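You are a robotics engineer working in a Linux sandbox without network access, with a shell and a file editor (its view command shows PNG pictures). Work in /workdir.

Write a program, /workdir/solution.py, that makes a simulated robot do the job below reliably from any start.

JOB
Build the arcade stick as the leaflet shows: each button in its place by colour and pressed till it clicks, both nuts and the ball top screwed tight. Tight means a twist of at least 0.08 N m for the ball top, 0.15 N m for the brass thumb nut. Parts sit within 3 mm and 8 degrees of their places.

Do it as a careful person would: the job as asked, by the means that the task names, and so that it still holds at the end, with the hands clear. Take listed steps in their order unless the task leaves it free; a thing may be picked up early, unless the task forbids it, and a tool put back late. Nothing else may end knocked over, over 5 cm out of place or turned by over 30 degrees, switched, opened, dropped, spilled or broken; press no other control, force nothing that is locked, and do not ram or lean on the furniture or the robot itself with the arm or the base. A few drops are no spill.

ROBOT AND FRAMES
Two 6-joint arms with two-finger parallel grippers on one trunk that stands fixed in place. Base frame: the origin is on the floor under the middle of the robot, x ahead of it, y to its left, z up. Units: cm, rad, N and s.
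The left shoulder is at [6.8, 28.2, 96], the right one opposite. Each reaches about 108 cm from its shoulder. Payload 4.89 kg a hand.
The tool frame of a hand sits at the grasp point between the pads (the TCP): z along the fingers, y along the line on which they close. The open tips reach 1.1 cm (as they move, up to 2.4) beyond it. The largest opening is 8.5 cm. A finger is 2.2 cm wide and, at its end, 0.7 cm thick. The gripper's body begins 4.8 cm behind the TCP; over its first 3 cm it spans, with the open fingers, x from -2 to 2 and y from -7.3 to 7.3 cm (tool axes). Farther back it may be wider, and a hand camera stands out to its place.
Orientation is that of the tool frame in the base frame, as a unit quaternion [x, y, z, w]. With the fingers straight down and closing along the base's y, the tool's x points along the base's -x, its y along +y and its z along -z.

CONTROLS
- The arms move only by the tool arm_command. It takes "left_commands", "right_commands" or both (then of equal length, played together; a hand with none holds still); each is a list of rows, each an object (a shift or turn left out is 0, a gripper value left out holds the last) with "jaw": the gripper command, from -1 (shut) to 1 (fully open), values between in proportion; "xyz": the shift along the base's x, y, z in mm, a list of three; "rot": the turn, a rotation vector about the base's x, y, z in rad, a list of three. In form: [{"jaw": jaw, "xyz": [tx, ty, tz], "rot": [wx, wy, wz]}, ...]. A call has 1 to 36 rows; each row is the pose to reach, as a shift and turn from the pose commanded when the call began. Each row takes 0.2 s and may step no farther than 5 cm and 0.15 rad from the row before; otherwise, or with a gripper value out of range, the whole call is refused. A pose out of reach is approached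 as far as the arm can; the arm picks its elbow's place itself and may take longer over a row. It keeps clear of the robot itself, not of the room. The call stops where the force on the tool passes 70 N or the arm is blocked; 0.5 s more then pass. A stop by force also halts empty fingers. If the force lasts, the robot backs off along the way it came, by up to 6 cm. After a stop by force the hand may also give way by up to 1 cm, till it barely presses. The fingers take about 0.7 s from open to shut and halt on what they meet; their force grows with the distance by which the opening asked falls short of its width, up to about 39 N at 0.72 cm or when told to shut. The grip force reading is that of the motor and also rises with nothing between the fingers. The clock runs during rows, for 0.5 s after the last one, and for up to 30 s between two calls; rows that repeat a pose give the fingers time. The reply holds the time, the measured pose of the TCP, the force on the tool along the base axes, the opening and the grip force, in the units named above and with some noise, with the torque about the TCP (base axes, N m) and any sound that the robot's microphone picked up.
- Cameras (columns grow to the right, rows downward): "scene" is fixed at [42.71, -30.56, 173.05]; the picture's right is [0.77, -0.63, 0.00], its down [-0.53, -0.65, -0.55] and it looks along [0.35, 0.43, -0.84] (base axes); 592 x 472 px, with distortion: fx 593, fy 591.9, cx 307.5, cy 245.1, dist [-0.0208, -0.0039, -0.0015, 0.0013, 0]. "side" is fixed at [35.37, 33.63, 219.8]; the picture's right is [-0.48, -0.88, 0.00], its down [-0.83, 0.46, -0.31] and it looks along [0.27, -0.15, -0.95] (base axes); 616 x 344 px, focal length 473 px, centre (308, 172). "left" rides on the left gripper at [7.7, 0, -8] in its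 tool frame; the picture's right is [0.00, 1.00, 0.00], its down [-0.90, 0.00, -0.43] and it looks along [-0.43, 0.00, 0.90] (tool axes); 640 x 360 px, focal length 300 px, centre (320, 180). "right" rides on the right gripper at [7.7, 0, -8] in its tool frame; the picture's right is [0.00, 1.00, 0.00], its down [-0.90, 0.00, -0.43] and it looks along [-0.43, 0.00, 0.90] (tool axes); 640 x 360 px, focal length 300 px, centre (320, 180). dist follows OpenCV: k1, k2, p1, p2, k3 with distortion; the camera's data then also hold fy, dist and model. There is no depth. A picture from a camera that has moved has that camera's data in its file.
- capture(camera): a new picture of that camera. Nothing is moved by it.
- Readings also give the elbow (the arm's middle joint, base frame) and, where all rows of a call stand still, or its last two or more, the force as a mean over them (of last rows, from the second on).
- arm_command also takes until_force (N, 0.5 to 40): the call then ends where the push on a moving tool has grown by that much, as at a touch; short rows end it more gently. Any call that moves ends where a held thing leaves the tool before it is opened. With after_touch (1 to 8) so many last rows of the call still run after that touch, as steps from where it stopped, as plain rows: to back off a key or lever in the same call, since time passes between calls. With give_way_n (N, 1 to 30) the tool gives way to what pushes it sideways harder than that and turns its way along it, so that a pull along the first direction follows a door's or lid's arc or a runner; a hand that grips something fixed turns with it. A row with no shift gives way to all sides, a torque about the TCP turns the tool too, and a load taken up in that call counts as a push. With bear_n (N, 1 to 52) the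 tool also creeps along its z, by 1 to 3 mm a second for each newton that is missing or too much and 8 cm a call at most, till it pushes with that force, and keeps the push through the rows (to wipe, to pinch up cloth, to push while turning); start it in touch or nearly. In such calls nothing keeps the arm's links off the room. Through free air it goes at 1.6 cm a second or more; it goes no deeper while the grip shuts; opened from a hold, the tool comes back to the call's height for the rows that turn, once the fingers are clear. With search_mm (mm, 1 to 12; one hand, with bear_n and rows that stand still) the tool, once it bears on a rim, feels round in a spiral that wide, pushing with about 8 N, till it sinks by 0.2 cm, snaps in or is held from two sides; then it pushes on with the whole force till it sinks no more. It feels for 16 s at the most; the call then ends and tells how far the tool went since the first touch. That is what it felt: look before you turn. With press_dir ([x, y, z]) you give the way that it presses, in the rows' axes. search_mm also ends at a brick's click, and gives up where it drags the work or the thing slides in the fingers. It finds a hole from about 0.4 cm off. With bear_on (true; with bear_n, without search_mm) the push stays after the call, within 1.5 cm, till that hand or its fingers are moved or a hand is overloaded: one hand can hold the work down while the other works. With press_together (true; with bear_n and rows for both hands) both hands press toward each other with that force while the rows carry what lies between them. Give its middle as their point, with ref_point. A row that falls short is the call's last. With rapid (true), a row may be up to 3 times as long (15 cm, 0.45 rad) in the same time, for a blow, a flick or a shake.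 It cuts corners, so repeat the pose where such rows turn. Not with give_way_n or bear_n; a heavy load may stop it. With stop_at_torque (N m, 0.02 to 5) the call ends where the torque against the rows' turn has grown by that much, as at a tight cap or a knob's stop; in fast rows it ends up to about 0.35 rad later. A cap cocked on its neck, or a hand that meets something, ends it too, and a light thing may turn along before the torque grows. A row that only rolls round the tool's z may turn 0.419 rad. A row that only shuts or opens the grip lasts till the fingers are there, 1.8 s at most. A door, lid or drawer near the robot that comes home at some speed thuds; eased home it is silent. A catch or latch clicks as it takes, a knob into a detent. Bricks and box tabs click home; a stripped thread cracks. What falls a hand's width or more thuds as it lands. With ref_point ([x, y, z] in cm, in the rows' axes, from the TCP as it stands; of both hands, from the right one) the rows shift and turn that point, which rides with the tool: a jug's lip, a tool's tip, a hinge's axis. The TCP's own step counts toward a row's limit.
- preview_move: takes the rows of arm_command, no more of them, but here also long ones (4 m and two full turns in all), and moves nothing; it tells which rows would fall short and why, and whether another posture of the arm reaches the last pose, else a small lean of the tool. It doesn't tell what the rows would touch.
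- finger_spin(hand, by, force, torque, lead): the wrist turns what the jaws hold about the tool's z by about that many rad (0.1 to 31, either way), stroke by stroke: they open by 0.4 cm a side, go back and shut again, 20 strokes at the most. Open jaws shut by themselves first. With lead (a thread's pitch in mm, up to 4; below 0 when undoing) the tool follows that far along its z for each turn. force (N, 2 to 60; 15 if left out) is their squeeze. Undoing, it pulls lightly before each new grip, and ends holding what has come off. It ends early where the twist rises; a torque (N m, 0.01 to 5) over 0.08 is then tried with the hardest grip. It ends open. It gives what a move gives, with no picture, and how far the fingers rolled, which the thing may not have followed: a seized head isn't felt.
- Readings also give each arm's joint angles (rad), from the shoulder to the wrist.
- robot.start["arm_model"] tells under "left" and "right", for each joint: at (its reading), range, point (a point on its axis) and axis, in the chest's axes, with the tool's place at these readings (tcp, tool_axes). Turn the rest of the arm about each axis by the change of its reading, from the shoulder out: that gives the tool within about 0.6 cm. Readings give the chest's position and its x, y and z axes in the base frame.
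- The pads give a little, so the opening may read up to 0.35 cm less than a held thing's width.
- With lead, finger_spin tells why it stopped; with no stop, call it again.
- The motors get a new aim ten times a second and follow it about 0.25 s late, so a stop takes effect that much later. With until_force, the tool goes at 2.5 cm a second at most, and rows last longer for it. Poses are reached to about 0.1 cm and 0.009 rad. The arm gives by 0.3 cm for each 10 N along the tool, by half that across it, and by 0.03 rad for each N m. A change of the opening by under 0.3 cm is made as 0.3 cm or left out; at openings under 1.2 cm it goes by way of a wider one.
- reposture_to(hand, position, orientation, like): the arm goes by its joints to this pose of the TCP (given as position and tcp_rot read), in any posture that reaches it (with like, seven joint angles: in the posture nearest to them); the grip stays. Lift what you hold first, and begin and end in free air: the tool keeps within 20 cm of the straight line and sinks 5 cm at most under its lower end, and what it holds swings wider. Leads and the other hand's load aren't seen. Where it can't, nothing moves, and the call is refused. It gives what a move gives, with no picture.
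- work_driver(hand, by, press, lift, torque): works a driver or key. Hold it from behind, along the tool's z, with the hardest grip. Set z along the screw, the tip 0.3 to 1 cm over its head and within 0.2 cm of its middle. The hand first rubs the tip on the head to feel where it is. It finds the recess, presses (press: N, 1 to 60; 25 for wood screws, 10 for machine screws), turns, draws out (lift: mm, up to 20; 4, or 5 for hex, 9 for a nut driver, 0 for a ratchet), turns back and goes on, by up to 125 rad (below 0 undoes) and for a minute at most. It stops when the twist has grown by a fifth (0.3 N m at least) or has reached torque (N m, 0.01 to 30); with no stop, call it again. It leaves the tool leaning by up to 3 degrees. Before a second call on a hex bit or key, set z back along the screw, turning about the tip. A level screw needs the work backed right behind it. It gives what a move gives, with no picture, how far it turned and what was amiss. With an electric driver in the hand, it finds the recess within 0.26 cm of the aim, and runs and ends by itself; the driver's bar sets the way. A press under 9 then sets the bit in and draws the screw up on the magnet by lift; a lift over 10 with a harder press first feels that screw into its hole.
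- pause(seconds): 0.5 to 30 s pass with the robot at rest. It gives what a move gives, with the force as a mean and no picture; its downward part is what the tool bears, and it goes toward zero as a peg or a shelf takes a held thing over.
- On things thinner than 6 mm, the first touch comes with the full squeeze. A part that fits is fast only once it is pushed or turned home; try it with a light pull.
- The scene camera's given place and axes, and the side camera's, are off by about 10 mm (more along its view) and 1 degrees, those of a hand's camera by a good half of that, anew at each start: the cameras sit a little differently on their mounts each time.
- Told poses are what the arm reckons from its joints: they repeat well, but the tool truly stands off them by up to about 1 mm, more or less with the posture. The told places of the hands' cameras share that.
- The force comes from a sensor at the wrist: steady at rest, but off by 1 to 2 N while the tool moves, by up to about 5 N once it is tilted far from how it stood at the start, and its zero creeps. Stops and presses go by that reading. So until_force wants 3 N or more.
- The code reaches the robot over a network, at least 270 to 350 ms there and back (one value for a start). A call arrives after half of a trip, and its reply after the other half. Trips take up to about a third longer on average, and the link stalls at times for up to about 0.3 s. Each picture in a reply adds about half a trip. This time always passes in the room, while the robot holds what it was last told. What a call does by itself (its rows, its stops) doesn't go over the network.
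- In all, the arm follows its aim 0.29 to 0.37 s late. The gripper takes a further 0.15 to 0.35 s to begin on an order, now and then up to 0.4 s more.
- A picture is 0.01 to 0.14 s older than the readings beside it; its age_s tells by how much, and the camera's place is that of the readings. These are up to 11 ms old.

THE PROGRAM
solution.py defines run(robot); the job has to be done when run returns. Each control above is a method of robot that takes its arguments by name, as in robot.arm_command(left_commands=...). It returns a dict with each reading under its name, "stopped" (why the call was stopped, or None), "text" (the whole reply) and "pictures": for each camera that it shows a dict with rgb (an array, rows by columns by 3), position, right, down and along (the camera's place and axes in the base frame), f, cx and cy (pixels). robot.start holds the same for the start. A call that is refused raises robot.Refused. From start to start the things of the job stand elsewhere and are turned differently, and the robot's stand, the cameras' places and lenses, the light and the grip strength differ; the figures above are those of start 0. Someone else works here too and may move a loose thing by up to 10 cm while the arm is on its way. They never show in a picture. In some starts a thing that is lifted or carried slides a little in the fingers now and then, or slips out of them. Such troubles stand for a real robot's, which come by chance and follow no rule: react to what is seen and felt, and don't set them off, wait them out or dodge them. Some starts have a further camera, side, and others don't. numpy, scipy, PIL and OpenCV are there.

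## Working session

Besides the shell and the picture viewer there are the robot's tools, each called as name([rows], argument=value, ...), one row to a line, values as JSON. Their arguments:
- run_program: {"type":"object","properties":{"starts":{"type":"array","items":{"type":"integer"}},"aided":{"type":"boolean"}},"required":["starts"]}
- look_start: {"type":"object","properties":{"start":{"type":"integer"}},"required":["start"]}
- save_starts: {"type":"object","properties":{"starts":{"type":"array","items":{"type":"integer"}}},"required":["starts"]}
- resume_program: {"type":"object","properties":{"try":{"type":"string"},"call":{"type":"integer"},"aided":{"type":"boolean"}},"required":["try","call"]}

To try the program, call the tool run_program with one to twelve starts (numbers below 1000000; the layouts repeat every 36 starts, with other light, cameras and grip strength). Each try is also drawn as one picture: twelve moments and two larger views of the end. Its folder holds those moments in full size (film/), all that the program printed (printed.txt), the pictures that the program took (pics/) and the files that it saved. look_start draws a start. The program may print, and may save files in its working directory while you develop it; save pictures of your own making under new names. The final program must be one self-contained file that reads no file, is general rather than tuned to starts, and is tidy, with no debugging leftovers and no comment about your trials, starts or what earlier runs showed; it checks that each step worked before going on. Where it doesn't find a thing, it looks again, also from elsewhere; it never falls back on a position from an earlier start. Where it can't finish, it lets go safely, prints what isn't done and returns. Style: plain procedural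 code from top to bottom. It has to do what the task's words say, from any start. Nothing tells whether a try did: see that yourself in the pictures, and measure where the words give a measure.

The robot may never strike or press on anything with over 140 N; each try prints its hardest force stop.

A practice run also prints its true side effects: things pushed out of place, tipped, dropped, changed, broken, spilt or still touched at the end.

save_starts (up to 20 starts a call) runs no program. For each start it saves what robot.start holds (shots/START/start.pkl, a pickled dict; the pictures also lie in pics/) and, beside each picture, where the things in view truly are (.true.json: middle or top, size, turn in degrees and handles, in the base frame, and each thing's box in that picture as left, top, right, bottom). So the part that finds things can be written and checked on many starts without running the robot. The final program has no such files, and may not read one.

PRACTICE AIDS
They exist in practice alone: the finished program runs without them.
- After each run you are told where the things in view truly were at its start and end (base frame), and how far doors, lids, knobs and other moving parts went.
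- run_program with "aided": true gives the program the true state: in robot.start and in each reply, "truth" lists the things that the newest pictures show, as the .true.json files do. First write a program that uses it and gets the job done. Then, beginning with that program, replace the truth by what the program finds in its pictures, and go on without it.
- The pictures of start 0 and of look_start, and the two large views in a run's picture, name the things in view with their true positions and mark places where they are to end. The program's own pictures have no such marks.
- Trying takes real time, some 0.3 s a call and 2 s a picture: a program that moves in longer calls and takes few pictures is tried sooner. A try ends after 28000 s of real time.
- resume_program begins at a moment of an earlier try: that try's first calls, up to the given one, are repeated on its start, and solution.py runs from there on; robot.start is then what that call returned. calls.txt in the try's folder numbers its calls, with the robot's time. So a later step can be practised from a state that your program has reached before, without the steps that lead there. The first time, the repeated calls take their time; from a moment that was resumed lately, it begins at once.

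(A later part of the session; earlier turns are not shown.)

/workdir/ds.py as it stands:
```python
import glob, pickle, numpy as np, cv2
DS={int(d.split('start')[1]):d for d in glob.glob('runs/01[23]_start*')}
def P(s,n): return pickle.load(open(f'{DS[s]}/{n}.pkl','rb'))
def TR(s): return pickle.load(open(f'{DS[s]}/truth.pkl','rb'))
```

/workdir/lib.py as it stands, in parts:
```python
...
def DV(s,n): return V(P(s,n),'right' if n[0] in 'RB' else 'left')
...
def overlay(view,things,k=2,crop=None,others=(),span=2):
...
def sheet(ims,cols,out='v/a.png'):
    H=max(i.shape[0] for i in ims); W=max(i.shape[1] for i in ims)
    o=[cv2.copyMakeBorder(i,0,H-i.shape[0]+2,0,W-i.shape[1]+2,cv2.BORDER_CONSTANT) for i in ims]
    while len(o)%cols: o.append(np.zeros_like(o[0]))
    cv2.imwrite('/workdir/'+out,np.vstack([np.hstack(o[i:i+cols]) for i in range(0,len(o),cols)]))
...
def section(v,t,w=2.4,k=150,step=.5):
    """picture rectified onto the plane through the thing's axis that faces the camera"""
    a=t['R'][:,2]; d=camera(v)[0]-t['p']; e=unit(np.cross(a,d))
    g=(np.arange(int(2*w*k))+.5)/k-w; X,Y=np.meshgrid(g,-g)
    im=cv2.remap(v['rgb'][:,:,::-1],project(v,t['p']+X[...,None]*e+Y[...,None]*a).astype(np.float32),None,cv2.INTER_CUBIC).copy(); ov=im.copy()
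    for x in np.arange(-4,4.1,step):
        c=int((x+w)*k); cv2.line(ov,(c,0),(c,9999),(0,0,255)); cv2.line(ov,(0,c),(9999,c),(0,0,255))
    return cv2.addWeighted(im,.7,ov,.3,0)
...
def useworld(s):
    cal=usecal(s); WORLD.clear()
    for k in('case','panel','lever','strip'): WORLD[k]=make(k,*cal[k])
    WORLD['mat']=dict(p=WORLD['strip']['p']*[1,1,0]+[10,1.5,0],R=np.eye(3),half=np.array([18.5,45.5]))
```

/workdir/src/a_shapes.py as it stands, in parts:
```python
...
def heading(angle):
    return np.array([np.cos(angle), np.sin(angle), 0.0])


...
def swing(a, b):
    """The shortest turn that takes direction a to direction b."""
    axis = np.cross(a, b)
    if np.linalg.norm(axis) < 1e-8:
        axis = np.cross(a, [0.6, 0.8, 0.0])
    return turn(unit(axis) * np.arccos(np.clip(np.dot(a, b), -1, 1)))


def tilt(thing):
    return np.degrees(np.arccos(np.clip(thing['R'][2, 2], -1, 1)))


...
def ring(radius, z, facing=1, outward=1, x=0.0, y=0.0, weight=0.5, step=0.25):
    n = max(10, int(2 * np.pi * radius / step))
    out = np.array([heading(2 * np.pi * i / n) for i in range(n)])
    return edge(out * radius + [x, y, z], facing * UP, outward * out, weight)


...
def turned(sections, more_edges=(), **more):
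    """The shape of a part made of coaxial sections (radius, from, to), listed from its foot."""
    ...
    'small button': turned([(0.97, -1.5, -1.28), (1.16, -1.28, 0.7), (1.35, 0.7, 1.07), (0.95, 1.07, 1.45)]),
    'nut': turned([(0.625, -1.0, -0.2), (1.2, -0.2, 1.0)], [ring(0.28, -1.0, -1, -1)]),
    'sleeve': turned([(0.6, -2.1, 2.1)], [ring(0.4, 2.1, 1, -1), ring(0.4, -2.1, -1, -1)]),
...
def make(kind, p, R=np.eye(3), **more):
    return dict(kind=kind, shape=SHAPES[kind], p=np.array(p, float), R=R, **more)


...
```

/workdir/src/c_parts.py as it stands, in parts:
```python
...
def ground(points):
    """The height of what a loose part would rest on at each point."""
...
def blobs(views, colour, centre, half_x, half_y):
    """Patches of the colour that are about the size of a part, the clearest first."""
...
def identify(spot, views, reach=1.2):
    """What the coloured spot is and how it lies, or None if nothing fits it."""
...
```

View /workdir/v/a.png

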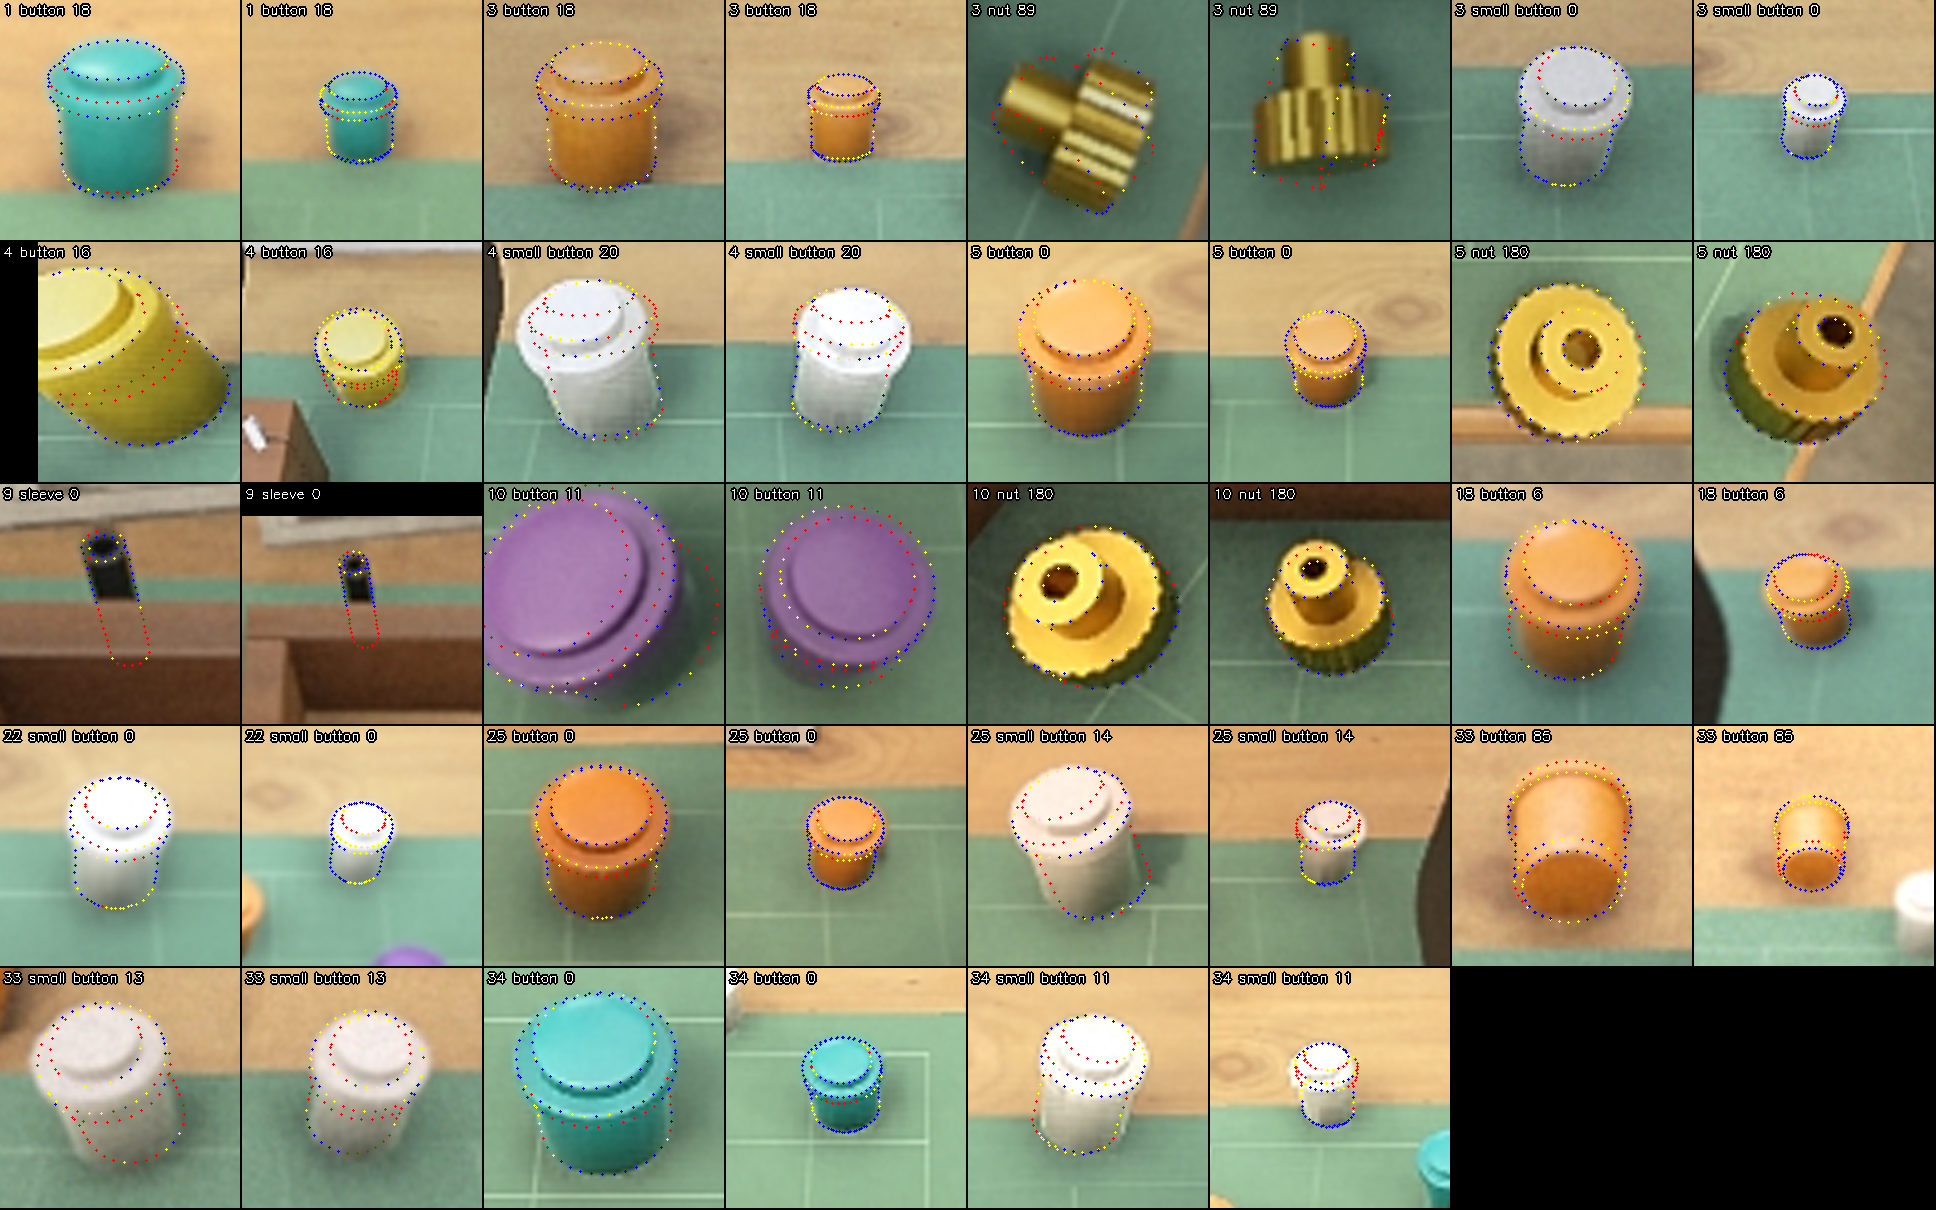

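```bash
cd /workdir
cat > /tmp/m.py <<'E'
import sys; sys.path.insert(0,'/workdir')
from lib import *
useworld(3); vs=[DV(3,n) for n in('S1','S2')]
b=[x for x in blobs(vs,'yellow',np.array([63,-3,0]),4,8)][0]; print(b)
fs=[fit(make('nut',np.r_[b['p'][:2]+d,76.8],swing(UP,heading(a)),colour='yellow'),vs,[.3,.3,.05,.01,.01,.2]) for a in(np.pi,np.pi+.2) for d in([0,0],[.3,0],[-.3,0],[0,.3],[0,-.3])]
f=max(fs,key=lambda t:t['support']); print(f['p'],f['R'][:,2],f['support'])
ims=[section(v,f,1.7,180) for v in vs]
useworld(10); vs=[DV(10,n) for n in('S1','S2','S0')]
b=blobs(vs,'yellow',np.array([69,12,0]),4,5)[0]; f=identify(b,vs); ims.append(overlay(vs[1],[f],10,(f['p'],30))); print(f['p'])
sheet(ims,3)
E
python3 /tmp/m.py
```

```text
{'colour': 'yellow', 'p': array([63.75, -3.  , 77.1 ]), 'score': np.float32(0.6319091)}
[63.808 -2.987 76.785] [-0.999 -0.053 -0.001] 0.45109226773824324
[69.824 11.802 76.607]
```

View /workdir/v/a.png

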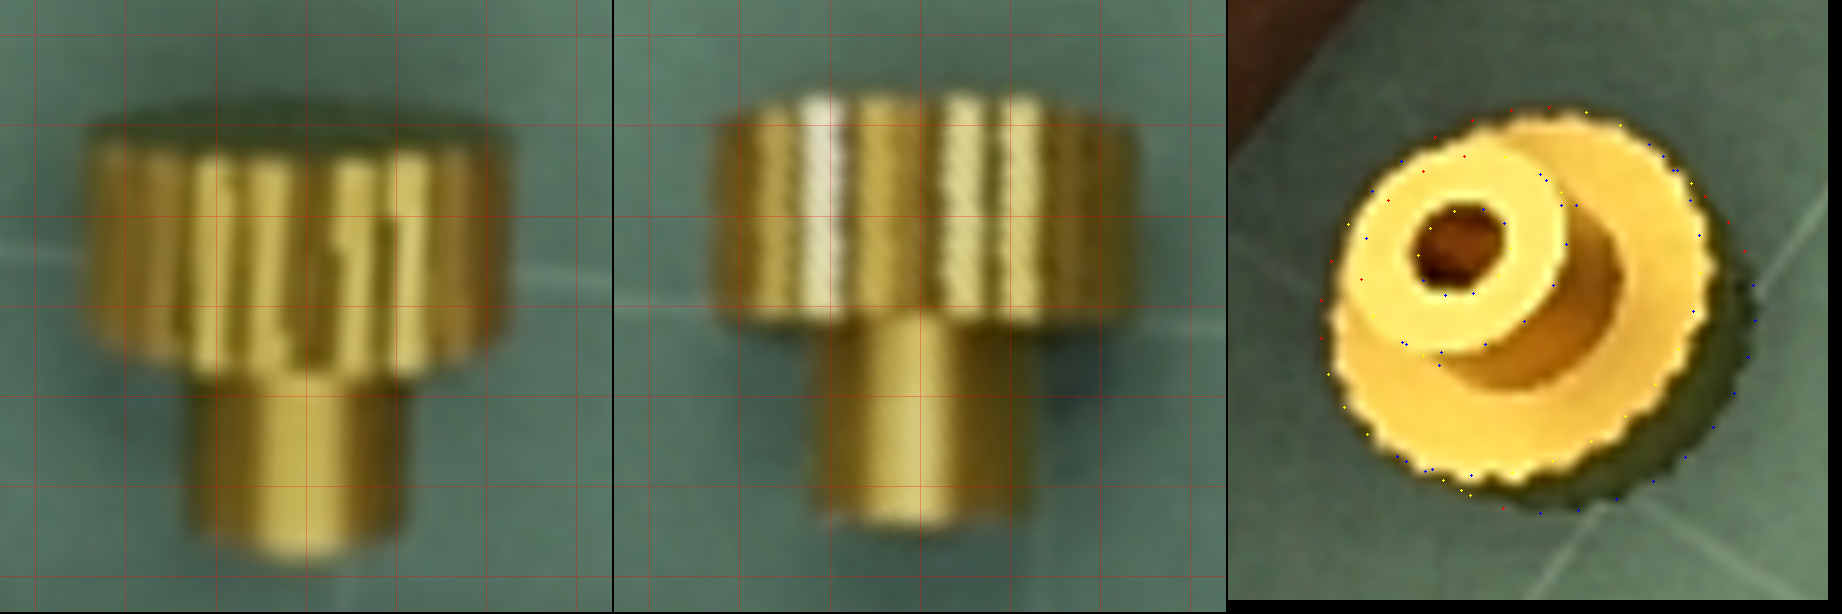

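```bash
cd /workdir && python3 - <<'E'
s=open('/workdir/src/a_shapes.py').read()
s=s.replace("turned([(0.625, -1.0, -0.2), (1.2, -0.2, 1.0)], [ring(0.28, -1.0, -1, -1)])","turned([(0.62, -1.15, -0.03), (1.18, -0.03, 1.15)], [ring(0.27, -1.15, -1, -1)])")
open('/workdir/src/a_shapes.py','w').write(s)
E
cat > /tmp/m.py <<'E'
import sys; sys.path.insert(0,'/workdir')
from lib import *
for s in (1,4,5,22,25,33,34):
    useworld(s); vs=[DV(s,n) for n in('S0','S1','S2')]
    for b in blobs(vs,'yellow',WORLD['strip']['p']+[0,-8,0],8,9)[:2]:
        f=identify(b,vs[1:]); g=fit(f,vs,[.3,.3,.5,1e-3,1e-3,1e-3]); print(s,f['kind'],round(tilt(f)),round(g['p'][2]-float(ground(g['p'])),2),round(g['support'],2),end=' | ')
E
python3 /tmp/m.py; echo; sed -n '/^def run/,$p' runs/011_start0/solution.py; grep -v '^$' runs/011_start0/printed.txt | cut -c1-170 | sed -n '1,9p;$p'; tail -4 runs/011_start0/printed.txt | cut -c1-330
```

```text
1 nut 0 1.02 0.8 | 1 nut 0 1.05 0.69 | 4 nut 0 1.06 0.73 | 4 nut 0 1.05 0.82 | 5 nut 0 1.04 0.82 | 5 nut 180 1.09 0.75 | 22 nut 0 1.11 0.79 | 22 nut 0 1.07 0.75 | 25 nut 0 0.98 0.82 | 25 nut 0 1.03 0.72 | 33 nut 0 1.0 0.77 | 33 nut 0 0.99 0.8 | 34 nut 0 1.09 0.74 | 34 nut 0 1.04 0.78 | 
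def run(robot):
    init(robot); h='left'
    g=1.7; az=-20; L=18
    def place(a,z):
        R=Rot.from_euler('z',a)*down(az,L,az)
        return np.array([93.4,6.9,z])-R.apply([0,0,g]),R
    def rows(seq):
        p0,R0=S['cmd'][h]; out=[]
        for a,z,j in seq:
            p,R=place(a,z); out.append({'xyz':list((p-p0)*10),'rot':list((R*R0.inv()).as_rotvec()),'jaw':j})
        return out
    A=0.85; z=83.2; op=3.2/4.25-1
    seq=[(a,z,-1) for a in np.linspace(0,-A,7)[1:]]
    r=robot.arm_command(left_commands=rows(seq)); S['cmd'][h]=place(-A,z); show(h,r,'first')
    for k in range(32):
        seq=[(-A,z,op)]+[(a,z,op) for a in np.linspace(-A,A,13)[1:]]+[(A,z,op)]
        r=robot.arm_command(left_commands=rows(seq)); S['cmd'][h]=place(A,z)
        if k%8==0: snap(h,f'k{k}')
        grip(h,0); t0=S['r']['left_ft_torque'][2]; w=S['r']['left_gripper_width']
        z2=z-0.08*2*A/6.283
        seq=[(a,zz,-1) for a,zz in zip(np.linspace(A,-A,13)[1:],np.linspace(z,z2,13)[1:])]
        r=robot.arm_command(left_commands=rows(seq),stop_at_torque=0.2); S['cmd'][h]=place(-A,z2); z=z2; S['r']=r
        print(k,r['time'],round(z,2),w,r['left_gripper_width'],r['left_ft_force'],t0,r['left_ft_torque'][2],extra(r))
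        if r['stopped']: break
    show(h,robot.pause(seconds=1)); S['cmd'][h]=pose(h)
    grip(h,4); rel(h,[-3,0,3]); snap(h,'end')
first 558.2 [93.2, 7.34, 84.87] [-0.19  -0.271 -1.191] F [-0.2, -1.2, 0.1] T [-0.08, 0.17, -0.05] w 2.3 38.9 []
0 568.3 83.18 2.26 2.26 [5.6, -3.3, 1.6] 0.01 -0.04 []
1 578.5 83.16 2.3 2.3 [3.4, -4.2, 0.8] 0.0 -0.03 []
2 588.2 83.14 2.38 2.38 [4.8, -2.8, 1.7] 0.0 -0.07 []
3 598.1 83.11 2.3 2.3 [1.7, -4.5, 1.4] 0.03 -0.04 []
4 608.3 83.09 2.26 2.26 [1.6, -4.4, 0.7] 0.02 -0.03 []
5 618.3 83.07 2.3 2.3 [4.8, -3.4, 0.9] 0.0 -0.03 []
6 628.3 83.05 2.38 2.38 [3.6, -3.0, 1.5] 0.0 -0.03 []
7 638.3 83.03 2.3 2.3 [2.2, -4.1, 0.5] -0.01 -0.05 []
 774.8 [93.08, 7.29, 84.4] [-0.15  -0.294 -0.929] F [1.4, 1.0, 0.3] T [0.04, -0.01, -0.08] w 2.26 38.4 []
19 754.1 82.77 2.3 2.3 [-0.1, -0.8, 0.4] 0.02 -0.06 []
20 763.5 82.75 2.26 2.26 [-0.3, -0.8, 0.4] 0.02 -0.06 []
21 772.8 82.72 2.3 2.26 [1.1, 0.0, 0.0] 0.0 -0.31 ['stopped in row 11 (left hand): the torque grew by the amount asked; the commanded pose is now the measured one']
 774.8 [93.08, 7.29, 84.4] [-0.15  -0.294 -0.929] F [1.4, 1.0, 0.3] T [0.04, -0.01, -0.08] w 2.26 38.4 []
```

```bash
cd /workdir && ls && wc -l src/* && cat src/a_shapes.py
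```

```text
base.py
c0.npy
cal.pkl
cal0.py
cal1.py
col.pkl
crop.py
ds.py
grid.py
lib.py
mont.py
pics
rect.py
runs
shots
solution.py
src
start0
t1.py
t2.py
t3.py
t4.py
t5.py
t6.py
tr.py
v
  225 src/a_shapes.py
  175 src/b_vision.py
  229 src/c_parts.py
  629 total
import numpy as np
import cv2
from scipy.spatial.transform import Rotation

UP = np.array([0.0, 0.0, 1.0])
BOX, ROD, BALL = 0, 2, 3      # kinds of solid, by how many of their axes are round


# ---------------------------------------------------------------- small geometry

def unit(v):
    v = np.asarray(v, float)
    return v / np.maximum(np.linalg.norm(v, axis=-1, keepdims=True), 1e-9)


def turn(rotvec):
    return Rotation.from_rotvec(rotvec).as_matrix()


def spin(angle):
    return turn([0.0, 0.0, angle])


def heading(angle):
    return np.array([np.cos(angle), np.sin(angle), 0.0])


def bearing(v):
    return np.arctan2(v[1], v[0])


def wrap(angle):
    return (angle + np.pi) % (2 * np.pi) - np.pi


def swing(a, b):
    """The shortest turn that takes direction a to direction b."""
    axis = np.cross(a, b)
    if np.linalg.norm(axis) < 1e-8:
        axis = np.cross(a, [0.6, 0.8, 0.0])
    return turn(unit(axis) * np.arccos(np.clip(np.dot(a, b), -1, 1)))


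def tilt(thing):
    return np.degrees(np.arccos(np.clip(thing['R'][2, 2], -1, 1)))


def to_world(thing, points):
    return np.asarray(points, float) @ thing['R'].T + thing['p']


# ---------------------------------------------------------------- shapes of the parts

def box(x0, x1, y0, y1, z0, z1):
    return BOX, np.array([x0 + x1, y0 + y1, z0 + z1]) / 2, np.abs([x1 - x0, y1 - y0, z1 - z0]) / 2


def rod(radius, z0, z1, x=0.0, y=0.0):
    return ROD, np.array([x, y, (z0 + z1) / 2]), np.array([radius, radius, (z1 - z0) / 2])


def edge(points, face_a, face_b, weight):
    """Rows of: a point on an edge, the normals of its two faces, its weight when both faces show."""
    n = len(points)
    return np.hstack([points, np.broadcast_to(face_a, (n, 3)), np.broadcast_to(face_b, (n, 3)),
                      np.full((n, 1), weight)])


def ring(radius, z, facing=1, outward=1, x=0.0, y=0.0, weight=0.5, step=0.25):
    n = max(10, int(2 * np.pi * radius / step))
    out = np.array([heading(2 * np.pi * i / n) for i in range(n)])
    return edge(out * radius + [x, y, z], facing * UP, outward * out, weight)


def frame(x, y, half_x, half_y, z, facing=1, outward=1, weight=0.5, step=0.4):
    rows = []
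    for out, depth, length in (([1, 0, 0], half_x, half_y), ([0, 1, 0], half_y, half_x)):
        for side in (np.array(out), -np.array(out)):
            along = np.linspace(0.25 - length, length - 0.25, max(3, int(2 * length / step)))
            points = side * depth + np.outer(along, np.cross(UP, side)) + [x, y, z]
            rows.append(edge(points, facing * UP, outward * side, weight))
    return np.vstack(rows)


def posts(half_x, half_y, z0, z1):
    heights = np.arange(z0 + 0.2, z1 - 0.1, 0.4)
    return np.vstack([edge(np.outer(heights, UP) + [a * half_x, b * half_y, 0], [a, 0, 0], [0, b, 0], 0.0)
                      for a in (-1, 1) for b in (-1, 1)])


def shape(solid, edges, top, **more):
    size = max(np.linalg.norm(np.abs(centre) + half) for _, centre, half in solid)
    return dict(solid=solid, edges=np.vstack(edges), top=top, size=size, **more)


def turned(sections, more_edges=(), **more):
    """The shape of a part made of coaxial sections (radius, from, to), listed from its foot."""
    edges = list(more_edges)
    for i, (radius, z0, z1) in enumerate(sections):
        if i == 0 or sections[i - 1][0] < radius:
            edges.append(ring(radius, z0, -1))
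        if i == len(sections) - 1 or sections[i + 1][0] < radius:
            edges.append(ring(radius, z1))
    return shape([rod(*s) for s in sections], edges, sections[-1][2], **more)


STUDS = [(-13.1, -7.0), (13.1, 7.0)]
SHAFT = (-7.8, -0.6)
SMALL_HOLES = [(2.7, 5.5), (6.5, 5.5)]
UPPER_ROW = [(-1.1, -0.2), (2.7, 1.3), (6.5, 1.3), (10.3, 0.7)]
LOWER_ROW = [(-1.1, -4.2), (2.7, -2.7), (6.5, -2.7), (10.3, -3.3)]
HOLES = [(h, r) for holes, r in ((STUDS, 0.3), ([SHAFT] + SMALL_HOLES, 1.2), (UPPER_ROW + LOWER_ROW, 1.5))
         for h in holes]

# The origin of the panel is on its top face, that of the case is level with its rim.
SHAPES = {
    'panel': shape(
        [box(-14, 14, -9, 9, -0.4, 0)],
        [frame(0, 0, 14, 9, 0, weight=0), frame(0, 0, 14, 9, -0.4, -1)]
        + [ring(r, 0, 1, -1, x, y, weight=0) for (x, y), r in HOLES], 0.0),
    'case': shape(
        [box(-13.95, 13.95, s * 7.25, s * 8.95, -5.2, -0.12) for s in (-1, 1)]
        + [box(s * 12.25, s * 13.95, -8.95, 8.95, -5.2, -0.12) for s in (-1, 1)]
        + [box(-10.7, -4.9, s * 2.56 - 0.6, s * 2.92 - 0.6, -4.48, -3.3) for s in (-1, 1)]
        + [box(s * 2.56 - 7.8, s * 2.92 - 7.8, -3.5, 2.3, -4.48, -3.3) for s in (-1, 1)]
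        + [box(-13.9, 13.9, -8.9, 8.9, -5.2, -4.48)] + [rod(0.25, 0, 1.4, x, y) for x, y in STUDS],
        [frame(0, 0, 13.96, 8.96, -0.12, weight=0.2), frame(0, 0, 12.25, 7.24, -0.12, 1, -1, weight=0.2),
         frame(0, 0, 14, 9, -5.15, -1), posts(13.96, 8.96, -5.2, -0.1), frame(0, 0, 12.21, 7.2, -4.47, 1, -1),
         frame(*SHAFT, 2.93, 2.93, -3.28, weight=0, step=0.2), frame(*SHAFT, 2.92, 2.92, -4.47, step=0.2),
         frame(*SHAFT, 2.56, 2.56, -3.3, 1, -1, weight=0, step=0.2), frame(4, 4.52, 3.55, 1.9, -4.33, weight=0)], 0.0,
        hull=[box(-13.9, 13.9, -8.9, 8.9, -5.2, -0.12)]),
    'lever': shape(
        [box(-2.5, 2.5, -2.5, 2.5, -3.2, 0), rod(0.325, 0, 4.3), rod(0.275, 4.3, 5.3)],
        [frame(0, 0, 2.5, 2.5, 0, step=0.2), frame(0, 0, 2.46, 2.46, -3.2, -1), posts(2.48, 2.48, -3.2, 0),
         ring(0.25, 5.3, weight=0)], 0.0),
    'strip': shape([box(-13.4, 13.4, -2.1, 2.1, -1, 0)], [frame(0, 0, 13.4, 2.1, 0, weight=0.2), frame(0, 0, 13.4, 2.1, -1, -1)], 0.0),
    'button': turned([(1.27, -1.5, -1.28), (1.46, -1.28, 0.7), (1.65, 0.7, 1.07), (1.25, 1.07, 1.45)]),
    'small button': turned([(0.97, -1.5, -1.28), (1.16, -1.28, 0.7), (1.35, 0.7, 1.07), (0.95, 1.07, 1.45)]),
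    'nut': turned([(0.62, -1.15, -0.03), (1.18, -0.03, 1.15)], [ring(0.27, -1.15, -1, -1)]),
    'sleeve': turned([(0.6, -2.1, 2.1)], [ring(0.4, 2.1, 1, -1), ring(0.4, -2.1, -1, -1)]),
    'washer': turned([(1.9, -0.1, 0.1)], [ring(0.7, 0.1, 1, -1), ring(0.7, -0.1, -1, -1)]),
    'ball': shape([(BALL, np.zeros(3), np.full(3, 1.75)), rod(0.9, -1.76, -1.4)],
                  [ring(0.32, -1.76, -1, -1, weight=1, step=0.1), ring(0.9, -1.76, -1, weight=0.3)], 1.75),
}


def make(kind, p, R=np.eye(3), **more):
    return dict(kind=kind, shape=SHAPES[kind], p=np.array(p, float), R=R, **more)


def gap(thing, points):
    """Signed distance from each point to the thing."""
    local = (points - thing['p']) @ thing['R']
    nearest = np.full(local.shape[:-1], np.inf)
    for k, centre, half in thing['shape']['solid']:
        d = local - centre
        over = np.abs(d[..., k:]) - half[k:]
        if k:
            over = np.concatenate([np.linalg.norm(d[..., :k], axis=-1, keepdims=True) - half[0], over], axis=-1)
        nearest = np.minimum(nearest, np.linalg.norm(np.maximum(over, 0), axis=-1) + np.minimum(over.max(-1), 0))
    return nearest


def hides(thing, points, eye, shrink=0.02):
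    """Whether the thing lies between each point and the eye."""
    start = (points - thing['p']) @ thing['R']
    way = (eye - points) @ thing['R'] + 1e-9
    hidden = np.zeros(len(points), bool)
    for k, centre, half in thing['shape']['solid']:
        d, half = start - centre, half - shrink
        t0, t1 = (-half[k:] - d[:, k:]) / way[:, k:], (half[k:] - d[:, k:]) / way[:, k:]
        enter, leave = np.minimum(t0, t1).max(1, initial=0.0), np.maximum(t0, t1).min(1, initial=1.0)
        if k:
            a, b = (way[:, :k] ** 2).sum(1), (way[:, :k] * d[:, :k]).sum(1)
            root = np.sqrt(np.maximum(b * b - a * ((d[:, :k] ** 2).sum(1) - half[0] ** 2), 0))
            enter, leave = np.maximum(enter, (-b - root) / a), np.minimum(leave, (root - b) / a)
        hidden |= enter < leave
    return hidden


def contour(thing, eye):
    """The thing's edges as seen from the eye: points and outward directions in its own frame, and weights."""
    local_eye = (eye - thing['p']) @ thing['R']
    edges = thing['shape']['edges']
    points, face_a, face_b = edges[:, :3], edges[:, 3:6], edges[:, 6:9]
    sight = unit(local_eye - points)
    a, b = (face_a * sight).sum(1), (face_b * sight).sum(1)
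    weight = np.where(a * b < 0, 1.0, np.where(a > 0, edges[:, 9], 0.0))
    out = unit(np.cross(np.cross(face_a, face_b), sight))
    out *= np.sign((out * (face_a + face_b)).sum(1))[:, None]
    rows = [np.c_[points, out, weight]]
    for k, centre, half in thing['shape']['solid']:
        to_eye = (local_eye - centre) * ([1, 1, 0] if k == ROD else 1)
        sine = half[0] / max(np.linalg.norm(to_eye), 1e-6)
        if k == BOX or sine > 0.9:
            continue
        if k == ROD:
            n = max(1, int(2 * half[2] / 0.25))
            across = np.outer(np.repeat([-1, 1], n), np.cross(UP, unit(to_eye)))
            along = np.outer(np.tile((2 * np.arange(n) + 1) / n - 1, 2), UP * half[2])
        else:
            across = np.array([heading(i * np.pi / 24) for i in range(48)]) @ swing(UP, unit(to_eye)).T
            along = 0.0
        out = across * np.sqrt(1 - sine ** 2) + unit(to_eye) * sine
        rows.append(np.c_[centre + out * half[0] + along, out, np.ones(len(out))])
    rows = np.vstack(rows)
    rows = rows[rows[:, 6] > 0]
    return rows[:, :3], rows[:, 3:6], rows[:, 6]


def tip_reach(opening):
    return 2.4 - 0.025 * (opening - 1.3) ** 2


def hand_solid(opening):
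    """The gripper, its camera and the wrist, in the tool frame."""
    inner, tip = opening / 2, tip_reach(opening)
    solid = [box(-2, 2, -3.8, 3.8, -10, -4.8), rod(4.0, -24, -10), box(-5.4, -3, -1.7, 1.7, -12, -8),
             box(6.6, 10, -1.4, 1.4, -11.2, -8.1)]
    for s in (-1, 1):
        solid += [box(-1.1, 1.1, s * inner, s * (inner + 0.7), tip - 0.7, tip),
                  box(-1.1, 1.1, s * inner, s * (inner + 1.25), tip - 3.9, tip - 0.7),
                  box(-1.9, 1.9, s * inner, s * (inner + 3.2), tip - 5.6, tip - 3.9),
                  box(-2, 2, s * min(inner, 1.5), s * max(inner + 3.2, 6.5), -9.3, tip - 5.6)]
    return solid
```

```bash
cd /workdir && cat src/b_vision.py
```

```text
# ---------------------------------------------------------------- pictures

MOUNT = {'left': np.zeros(6), 'right': np.zeros(6)}     # shift and turn of each hand camera on its mount


def develop(picture, hand, tool_p, tool_R, opening):
    """A picture with what is needed to measure in it."""
    axes = np.array([picture['right'], picture['down'], picture['along']], float).T
    light = (picture['rgb'].astype(np.float32) / 255) ** 2.2
    return dict(hand=hand, at=np.array(picture['position'], float), axes=Rotation.from_matrix(axes).as_matrix(),
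                f=picture['f'], centre=np.array([picture['cx'], picture['cy']]) - 0.5, light=light,
                tool_p=tool_p, tool_R=tool_R, opening=opening)


def camera(view):
    mount = MOUNT[view['hand']]
    return view['at'] + view['axes'] @ mount[:3], view['axes'] @ turn(mount[3:])


def project(view, points):
    eye, axes = camera(view)
    local = (points - eye) @ axes
    return local[..., :2] / np.maximum(local[..., 2:], 0.5) * view['f'] + view['centre']


def sample(image, pixels):
    pixels = np.asarray(pixels, np.float32)
    flat = pixels.reshape(-1, pixels.shape[-2], 2) if pixels.ndim > 2 else pixels[None]
    values = cv2.remap(image, flat, None, cv2.INTER_LINEAR, borderMode=cv2.BORDER_CONSTANT)
    return values.reshape(pixels.shape[:-1] + image.shape[2:])


def unblocked(view):
    """A mask of the picture without its border and the hand's own fingers."""
    key = tuple(MOUNT[view['hand']].round(2))
    if view.get('mask_for') != key:
        mask = np.zeros(view['light'].shape[:2], np.uint8)
        mask[3:-3, 3:-3] = 1
        margin = 0.08 if MOUNT[view['hand']].any() else 0.8
        signs = np.array([[a, b, c] for a in (-1, 1) for b in (-1, 1) for c in (-1, 1)])
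        for _, centre, half in hand_solid(view['opening'])[4:]:
            corners = project(view, (centre + signs * (half + margin)) @ view['tool_R'].T + view['tool_p'])
            cv2.fillConvexPoly(mask, cv2.convexHull(corners.round().astype(np.int32)), 0)
        view['mask'], view['mask_for'] = mask.astype(np.float32), key
    return view['mask']


def tone(light):
    """Brightness and two colour differences, about as the eye weighs them."""
    r, g, b = np.moveaxis(np.log(light + 0.02), -1, 0)
    return np.stack([0.2 * (r + g + b), r - g, (r + g) / 2 - b], axis=-1)


# ---------------------------------------------------------------- fitting a shape to the edges in pictures

def find_edges(thing, view, span, others=()):
    """For each visible point of the thing's contour, the nearest clear edge within span pixels."""
    eye = camera(view)[0]
    local, out, weight = contour(thing, eye)
    if len(local) < 3:
        return None
    points = to_world(thing, local)
    pixels = project(view, points)
    seen = sample(unblocked(view), pixels) > 0.99
    for other in (thing, *others):
        seen[seen] = ~hides(other, points[seen], eye)
    if seen.sum() < 3:
        return None
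    local, out, weight, points, pixels = local[seen], out[seen], weight[seen], points[seen], pixels[seen]
    tangent = np.cross(out @ thing['R'].T, unit(eye - points))
    along = unit(project(view, points + 0.01 * tangent) - pixels)
    normal = along[:, ::-1] * [1, -1]
    steps = np.arange(-span - 1.5, span + 1.51, 0.5)
    line = pixels[:, None] + normal[:, None] * steps[:, None]
    light = sum(sample(view['light'], line + along[:, None] * side) for side in (-1.2, 0, 1.2)) / 3
    contrast = np.linalg.norm(tone(light[:, 3:]) - tone(light[:, :-3]), axis=2)
    middles = (steps[3:] + steps[:-3]) / 2
    crest = (contrast >= np.roll(contrast, 1, 1)) & (contrast >= np.roll(contrast, -1, 1))
    crest[:, [0, -1]] = False
    merit = crest * contrast ** 0.7 * np.exp(-(middles / (0.8 * span)) ** 2)
    rows, best = np.arange(len(pixels)), merit.argmax(1)

    # A blurred edge lies where the light itself, not its logarithm, changes fastest.
    change = light[:, 3:] - light[:, :-3]
    way = unit(change[rows, best] / (light[rows, best] + light[rows, best + 3] + 0.1) ** 2)
    slope = np.maximum((change * way[:, None]).sum(2), 0) * (np.abs(middles - middles[best, None]) < 1.6)
    slope = np.maximum(slope - 0.6 * slope.max(1, keepdims=True), 0)
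    offset = (slope * middles).sum(1) / (slope.sum(1) + 1e-9)
    strength = contrast[rows, best] * (merit[rows, best] > 0)
    return dict(view=view, local=local, normal=normal, pixel=pixels + normal * offset[:, None], offset=offset,
                weight=weight, trust=strength ** 2 / (strength ** 2 + 0.15 ** 2))


def solve(thing, prior, matches, spread, tolerance, rounds=2, with_mount=False):
    """Moves the thing, and on request the camera's mount, so that its contour meets the edges found."""
    stiffness = 1 / np.r_[spread, [1.0] * 3 + [0.02] * 3 if with_mount else [1e-6] * 6] ** 2
    mount = MOUNT[matches[0]['view']['hand']]
    for _ in range(rounds):
        strayed = np.r_[thing['p'] - prior['p'], Rotation.from_matrix(thing['R'] @ prior['R'].T).as_rotvec(),
                        mount * with_mount]
        normal_matrix, pull = np.diag(stiffness), -stiffness * strayed
        for m in matches:
            view = m['view']
            eye, axes = camera(view)
            points = to_world(thing, m['local'])
            seen = (points - eye) @ axes
            miss = ((m['pixel'] - project(view, points)) * m['normal']).sum(1)
            rate = np.c_[m['normal'], -(m['normal'] * seen[:, :2]).sum(1) / seen[:, 2]] * view['f'] / seen[:, 2:]
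            moved = rate @ axes.T
            jacobian = np.c_[moved, np.cross(points - thing['p'], moved), -rate, -np.cross(seen, rate)]
            weight = m['weight'] * m['trust'] / (1 + (miss / tolerance) ** 2) ** 2 / (2 * tolerance) ** 2
            normal_matrix += jacobian.T @ (jacobian * weight[:, None])
            pull += jacobian.T @ (miss * weight)
        step = np.linalg.solve(normal_matrix, pull)
        thing['p'], thing['R'] = thing['p'] + step[:3], turn(step[3:6]) @ thing['R']
        mount += step[6:] * with_mount


def fit(thing, views, spread, spans=(6, 4, 3, 2, 2), others=(), with_mount=False):
    """A copy of the thing, fitted to the views; its 'support' is the share of its contour that shows."""
    fitted = dict(thing, support=0.0)
    for span in spans:
        matches = [m for m in (find_edges(fitted, view, span, others) for view in views) if m]
        if not matches:
            return fitted
        solve(fitted, thing, matches, spread, 0.5 * span, with_mount=with_mount)
    weight, trust, offset = (np.concatenate([m[key] for m in matches]) for key in ('weight', 'trust', 'offset'))
    fitted['support'] = (weight * trust * np.exp(-offset ** 2 / 1.5)).sum() / (weight.sum() + 3)
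    return fitted


# ---------------------------------------------------------------- finding the large things by their outline

def level_grid(centre, half_x, half_y, cell):
    x, y = np.meshgrid(np.arange(-half_x, half_x + cell, cell), np.arange(-half_y, half_y + cell, cell), indexing='ij')
    return np.stack([x, y, 0 * x], axis=-1) + centre


def scan(kind, views, centre, half_x, half_y, yaws, cell=0.25, count=1):
    """The places around the centre where the outline of the kind's top face best matches the views."""
    border = SHAPES[kind]['size']
    grid = level_grid(centre, half_x + border, half_y + border, cell)
    field, cover = np.zeros(grid.shape[:2], complex), np.full(grid.shape[:2], 0.3)
    for view in views:
        pixels = project(view, grid)
        seen = cv2.erode(sample(unblocked(view), pixels), np.ones((5, 5))) > 0.99
        flat = cv2.GaussianBlur(tone(sample(cv2.blur(view['light'], (2, 2), anchor=(0, 0)), pixels - 0.5)), (0, 0), 0.8)
        doubled = ((np.gradient(flat, axis=0) + 1j * np.gradient(flat, axis=1)) ** 2).sum(2)
        field += seen * doubled / (np.abs(doubled) + 0.01)
        cover += seen
    field /= cover
    field = [cv2.GaussianBlur(part.astype(np.float32), (0, 0), 0.8) for part in (field.real, field.imag)]
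    edges = SHAPES[kind]['edges']
    edges = edges[np.abs(edges[:, 2]) < 0.2]
    reach = int(border / cell) + 1
    best, best_yaw = np.full(grid.shape[:2], -1.0), np.zeros(grid.shape[:2])
    for yaw in yaws:
        cells = ((edges[:, :3] @ spin(yaw).T)[:, :2] / cell).round().astype(int) + reach
        angles = 2 * (np.arctan2(edges[:, 7], edges[:, 6]) + yaw)
        score = 0
        for part, wave in zip(field, (np.cos, np.sin)):
            template = np.zeros((2 * reach + 1, 2 * reach + 1), np.float32)
            np.add.at(template, tuple(cells.T), wave(angles) / len(edges))
            score = score + cv2.filter2D(part, -1, template, borderType=cv2.BORDER_CONSTANT)
        best_yaw[score > best] = yaw
        best = np.maximum(best, score)
    best[(np.abs(grid - centre)[..., :2] > [half_x, half_y]).any(2)] = -1
    found = []
    for _ in range(count):
        at = np.unravel_index(best.argmax(), best.shape)
        found.append(make(kind, grid[at], spin(best_yaw[at]), score=best[at]))
        best[np.linalg.norm(grid - grid[at], axis=2) < 1.2] = -1
    return found
```

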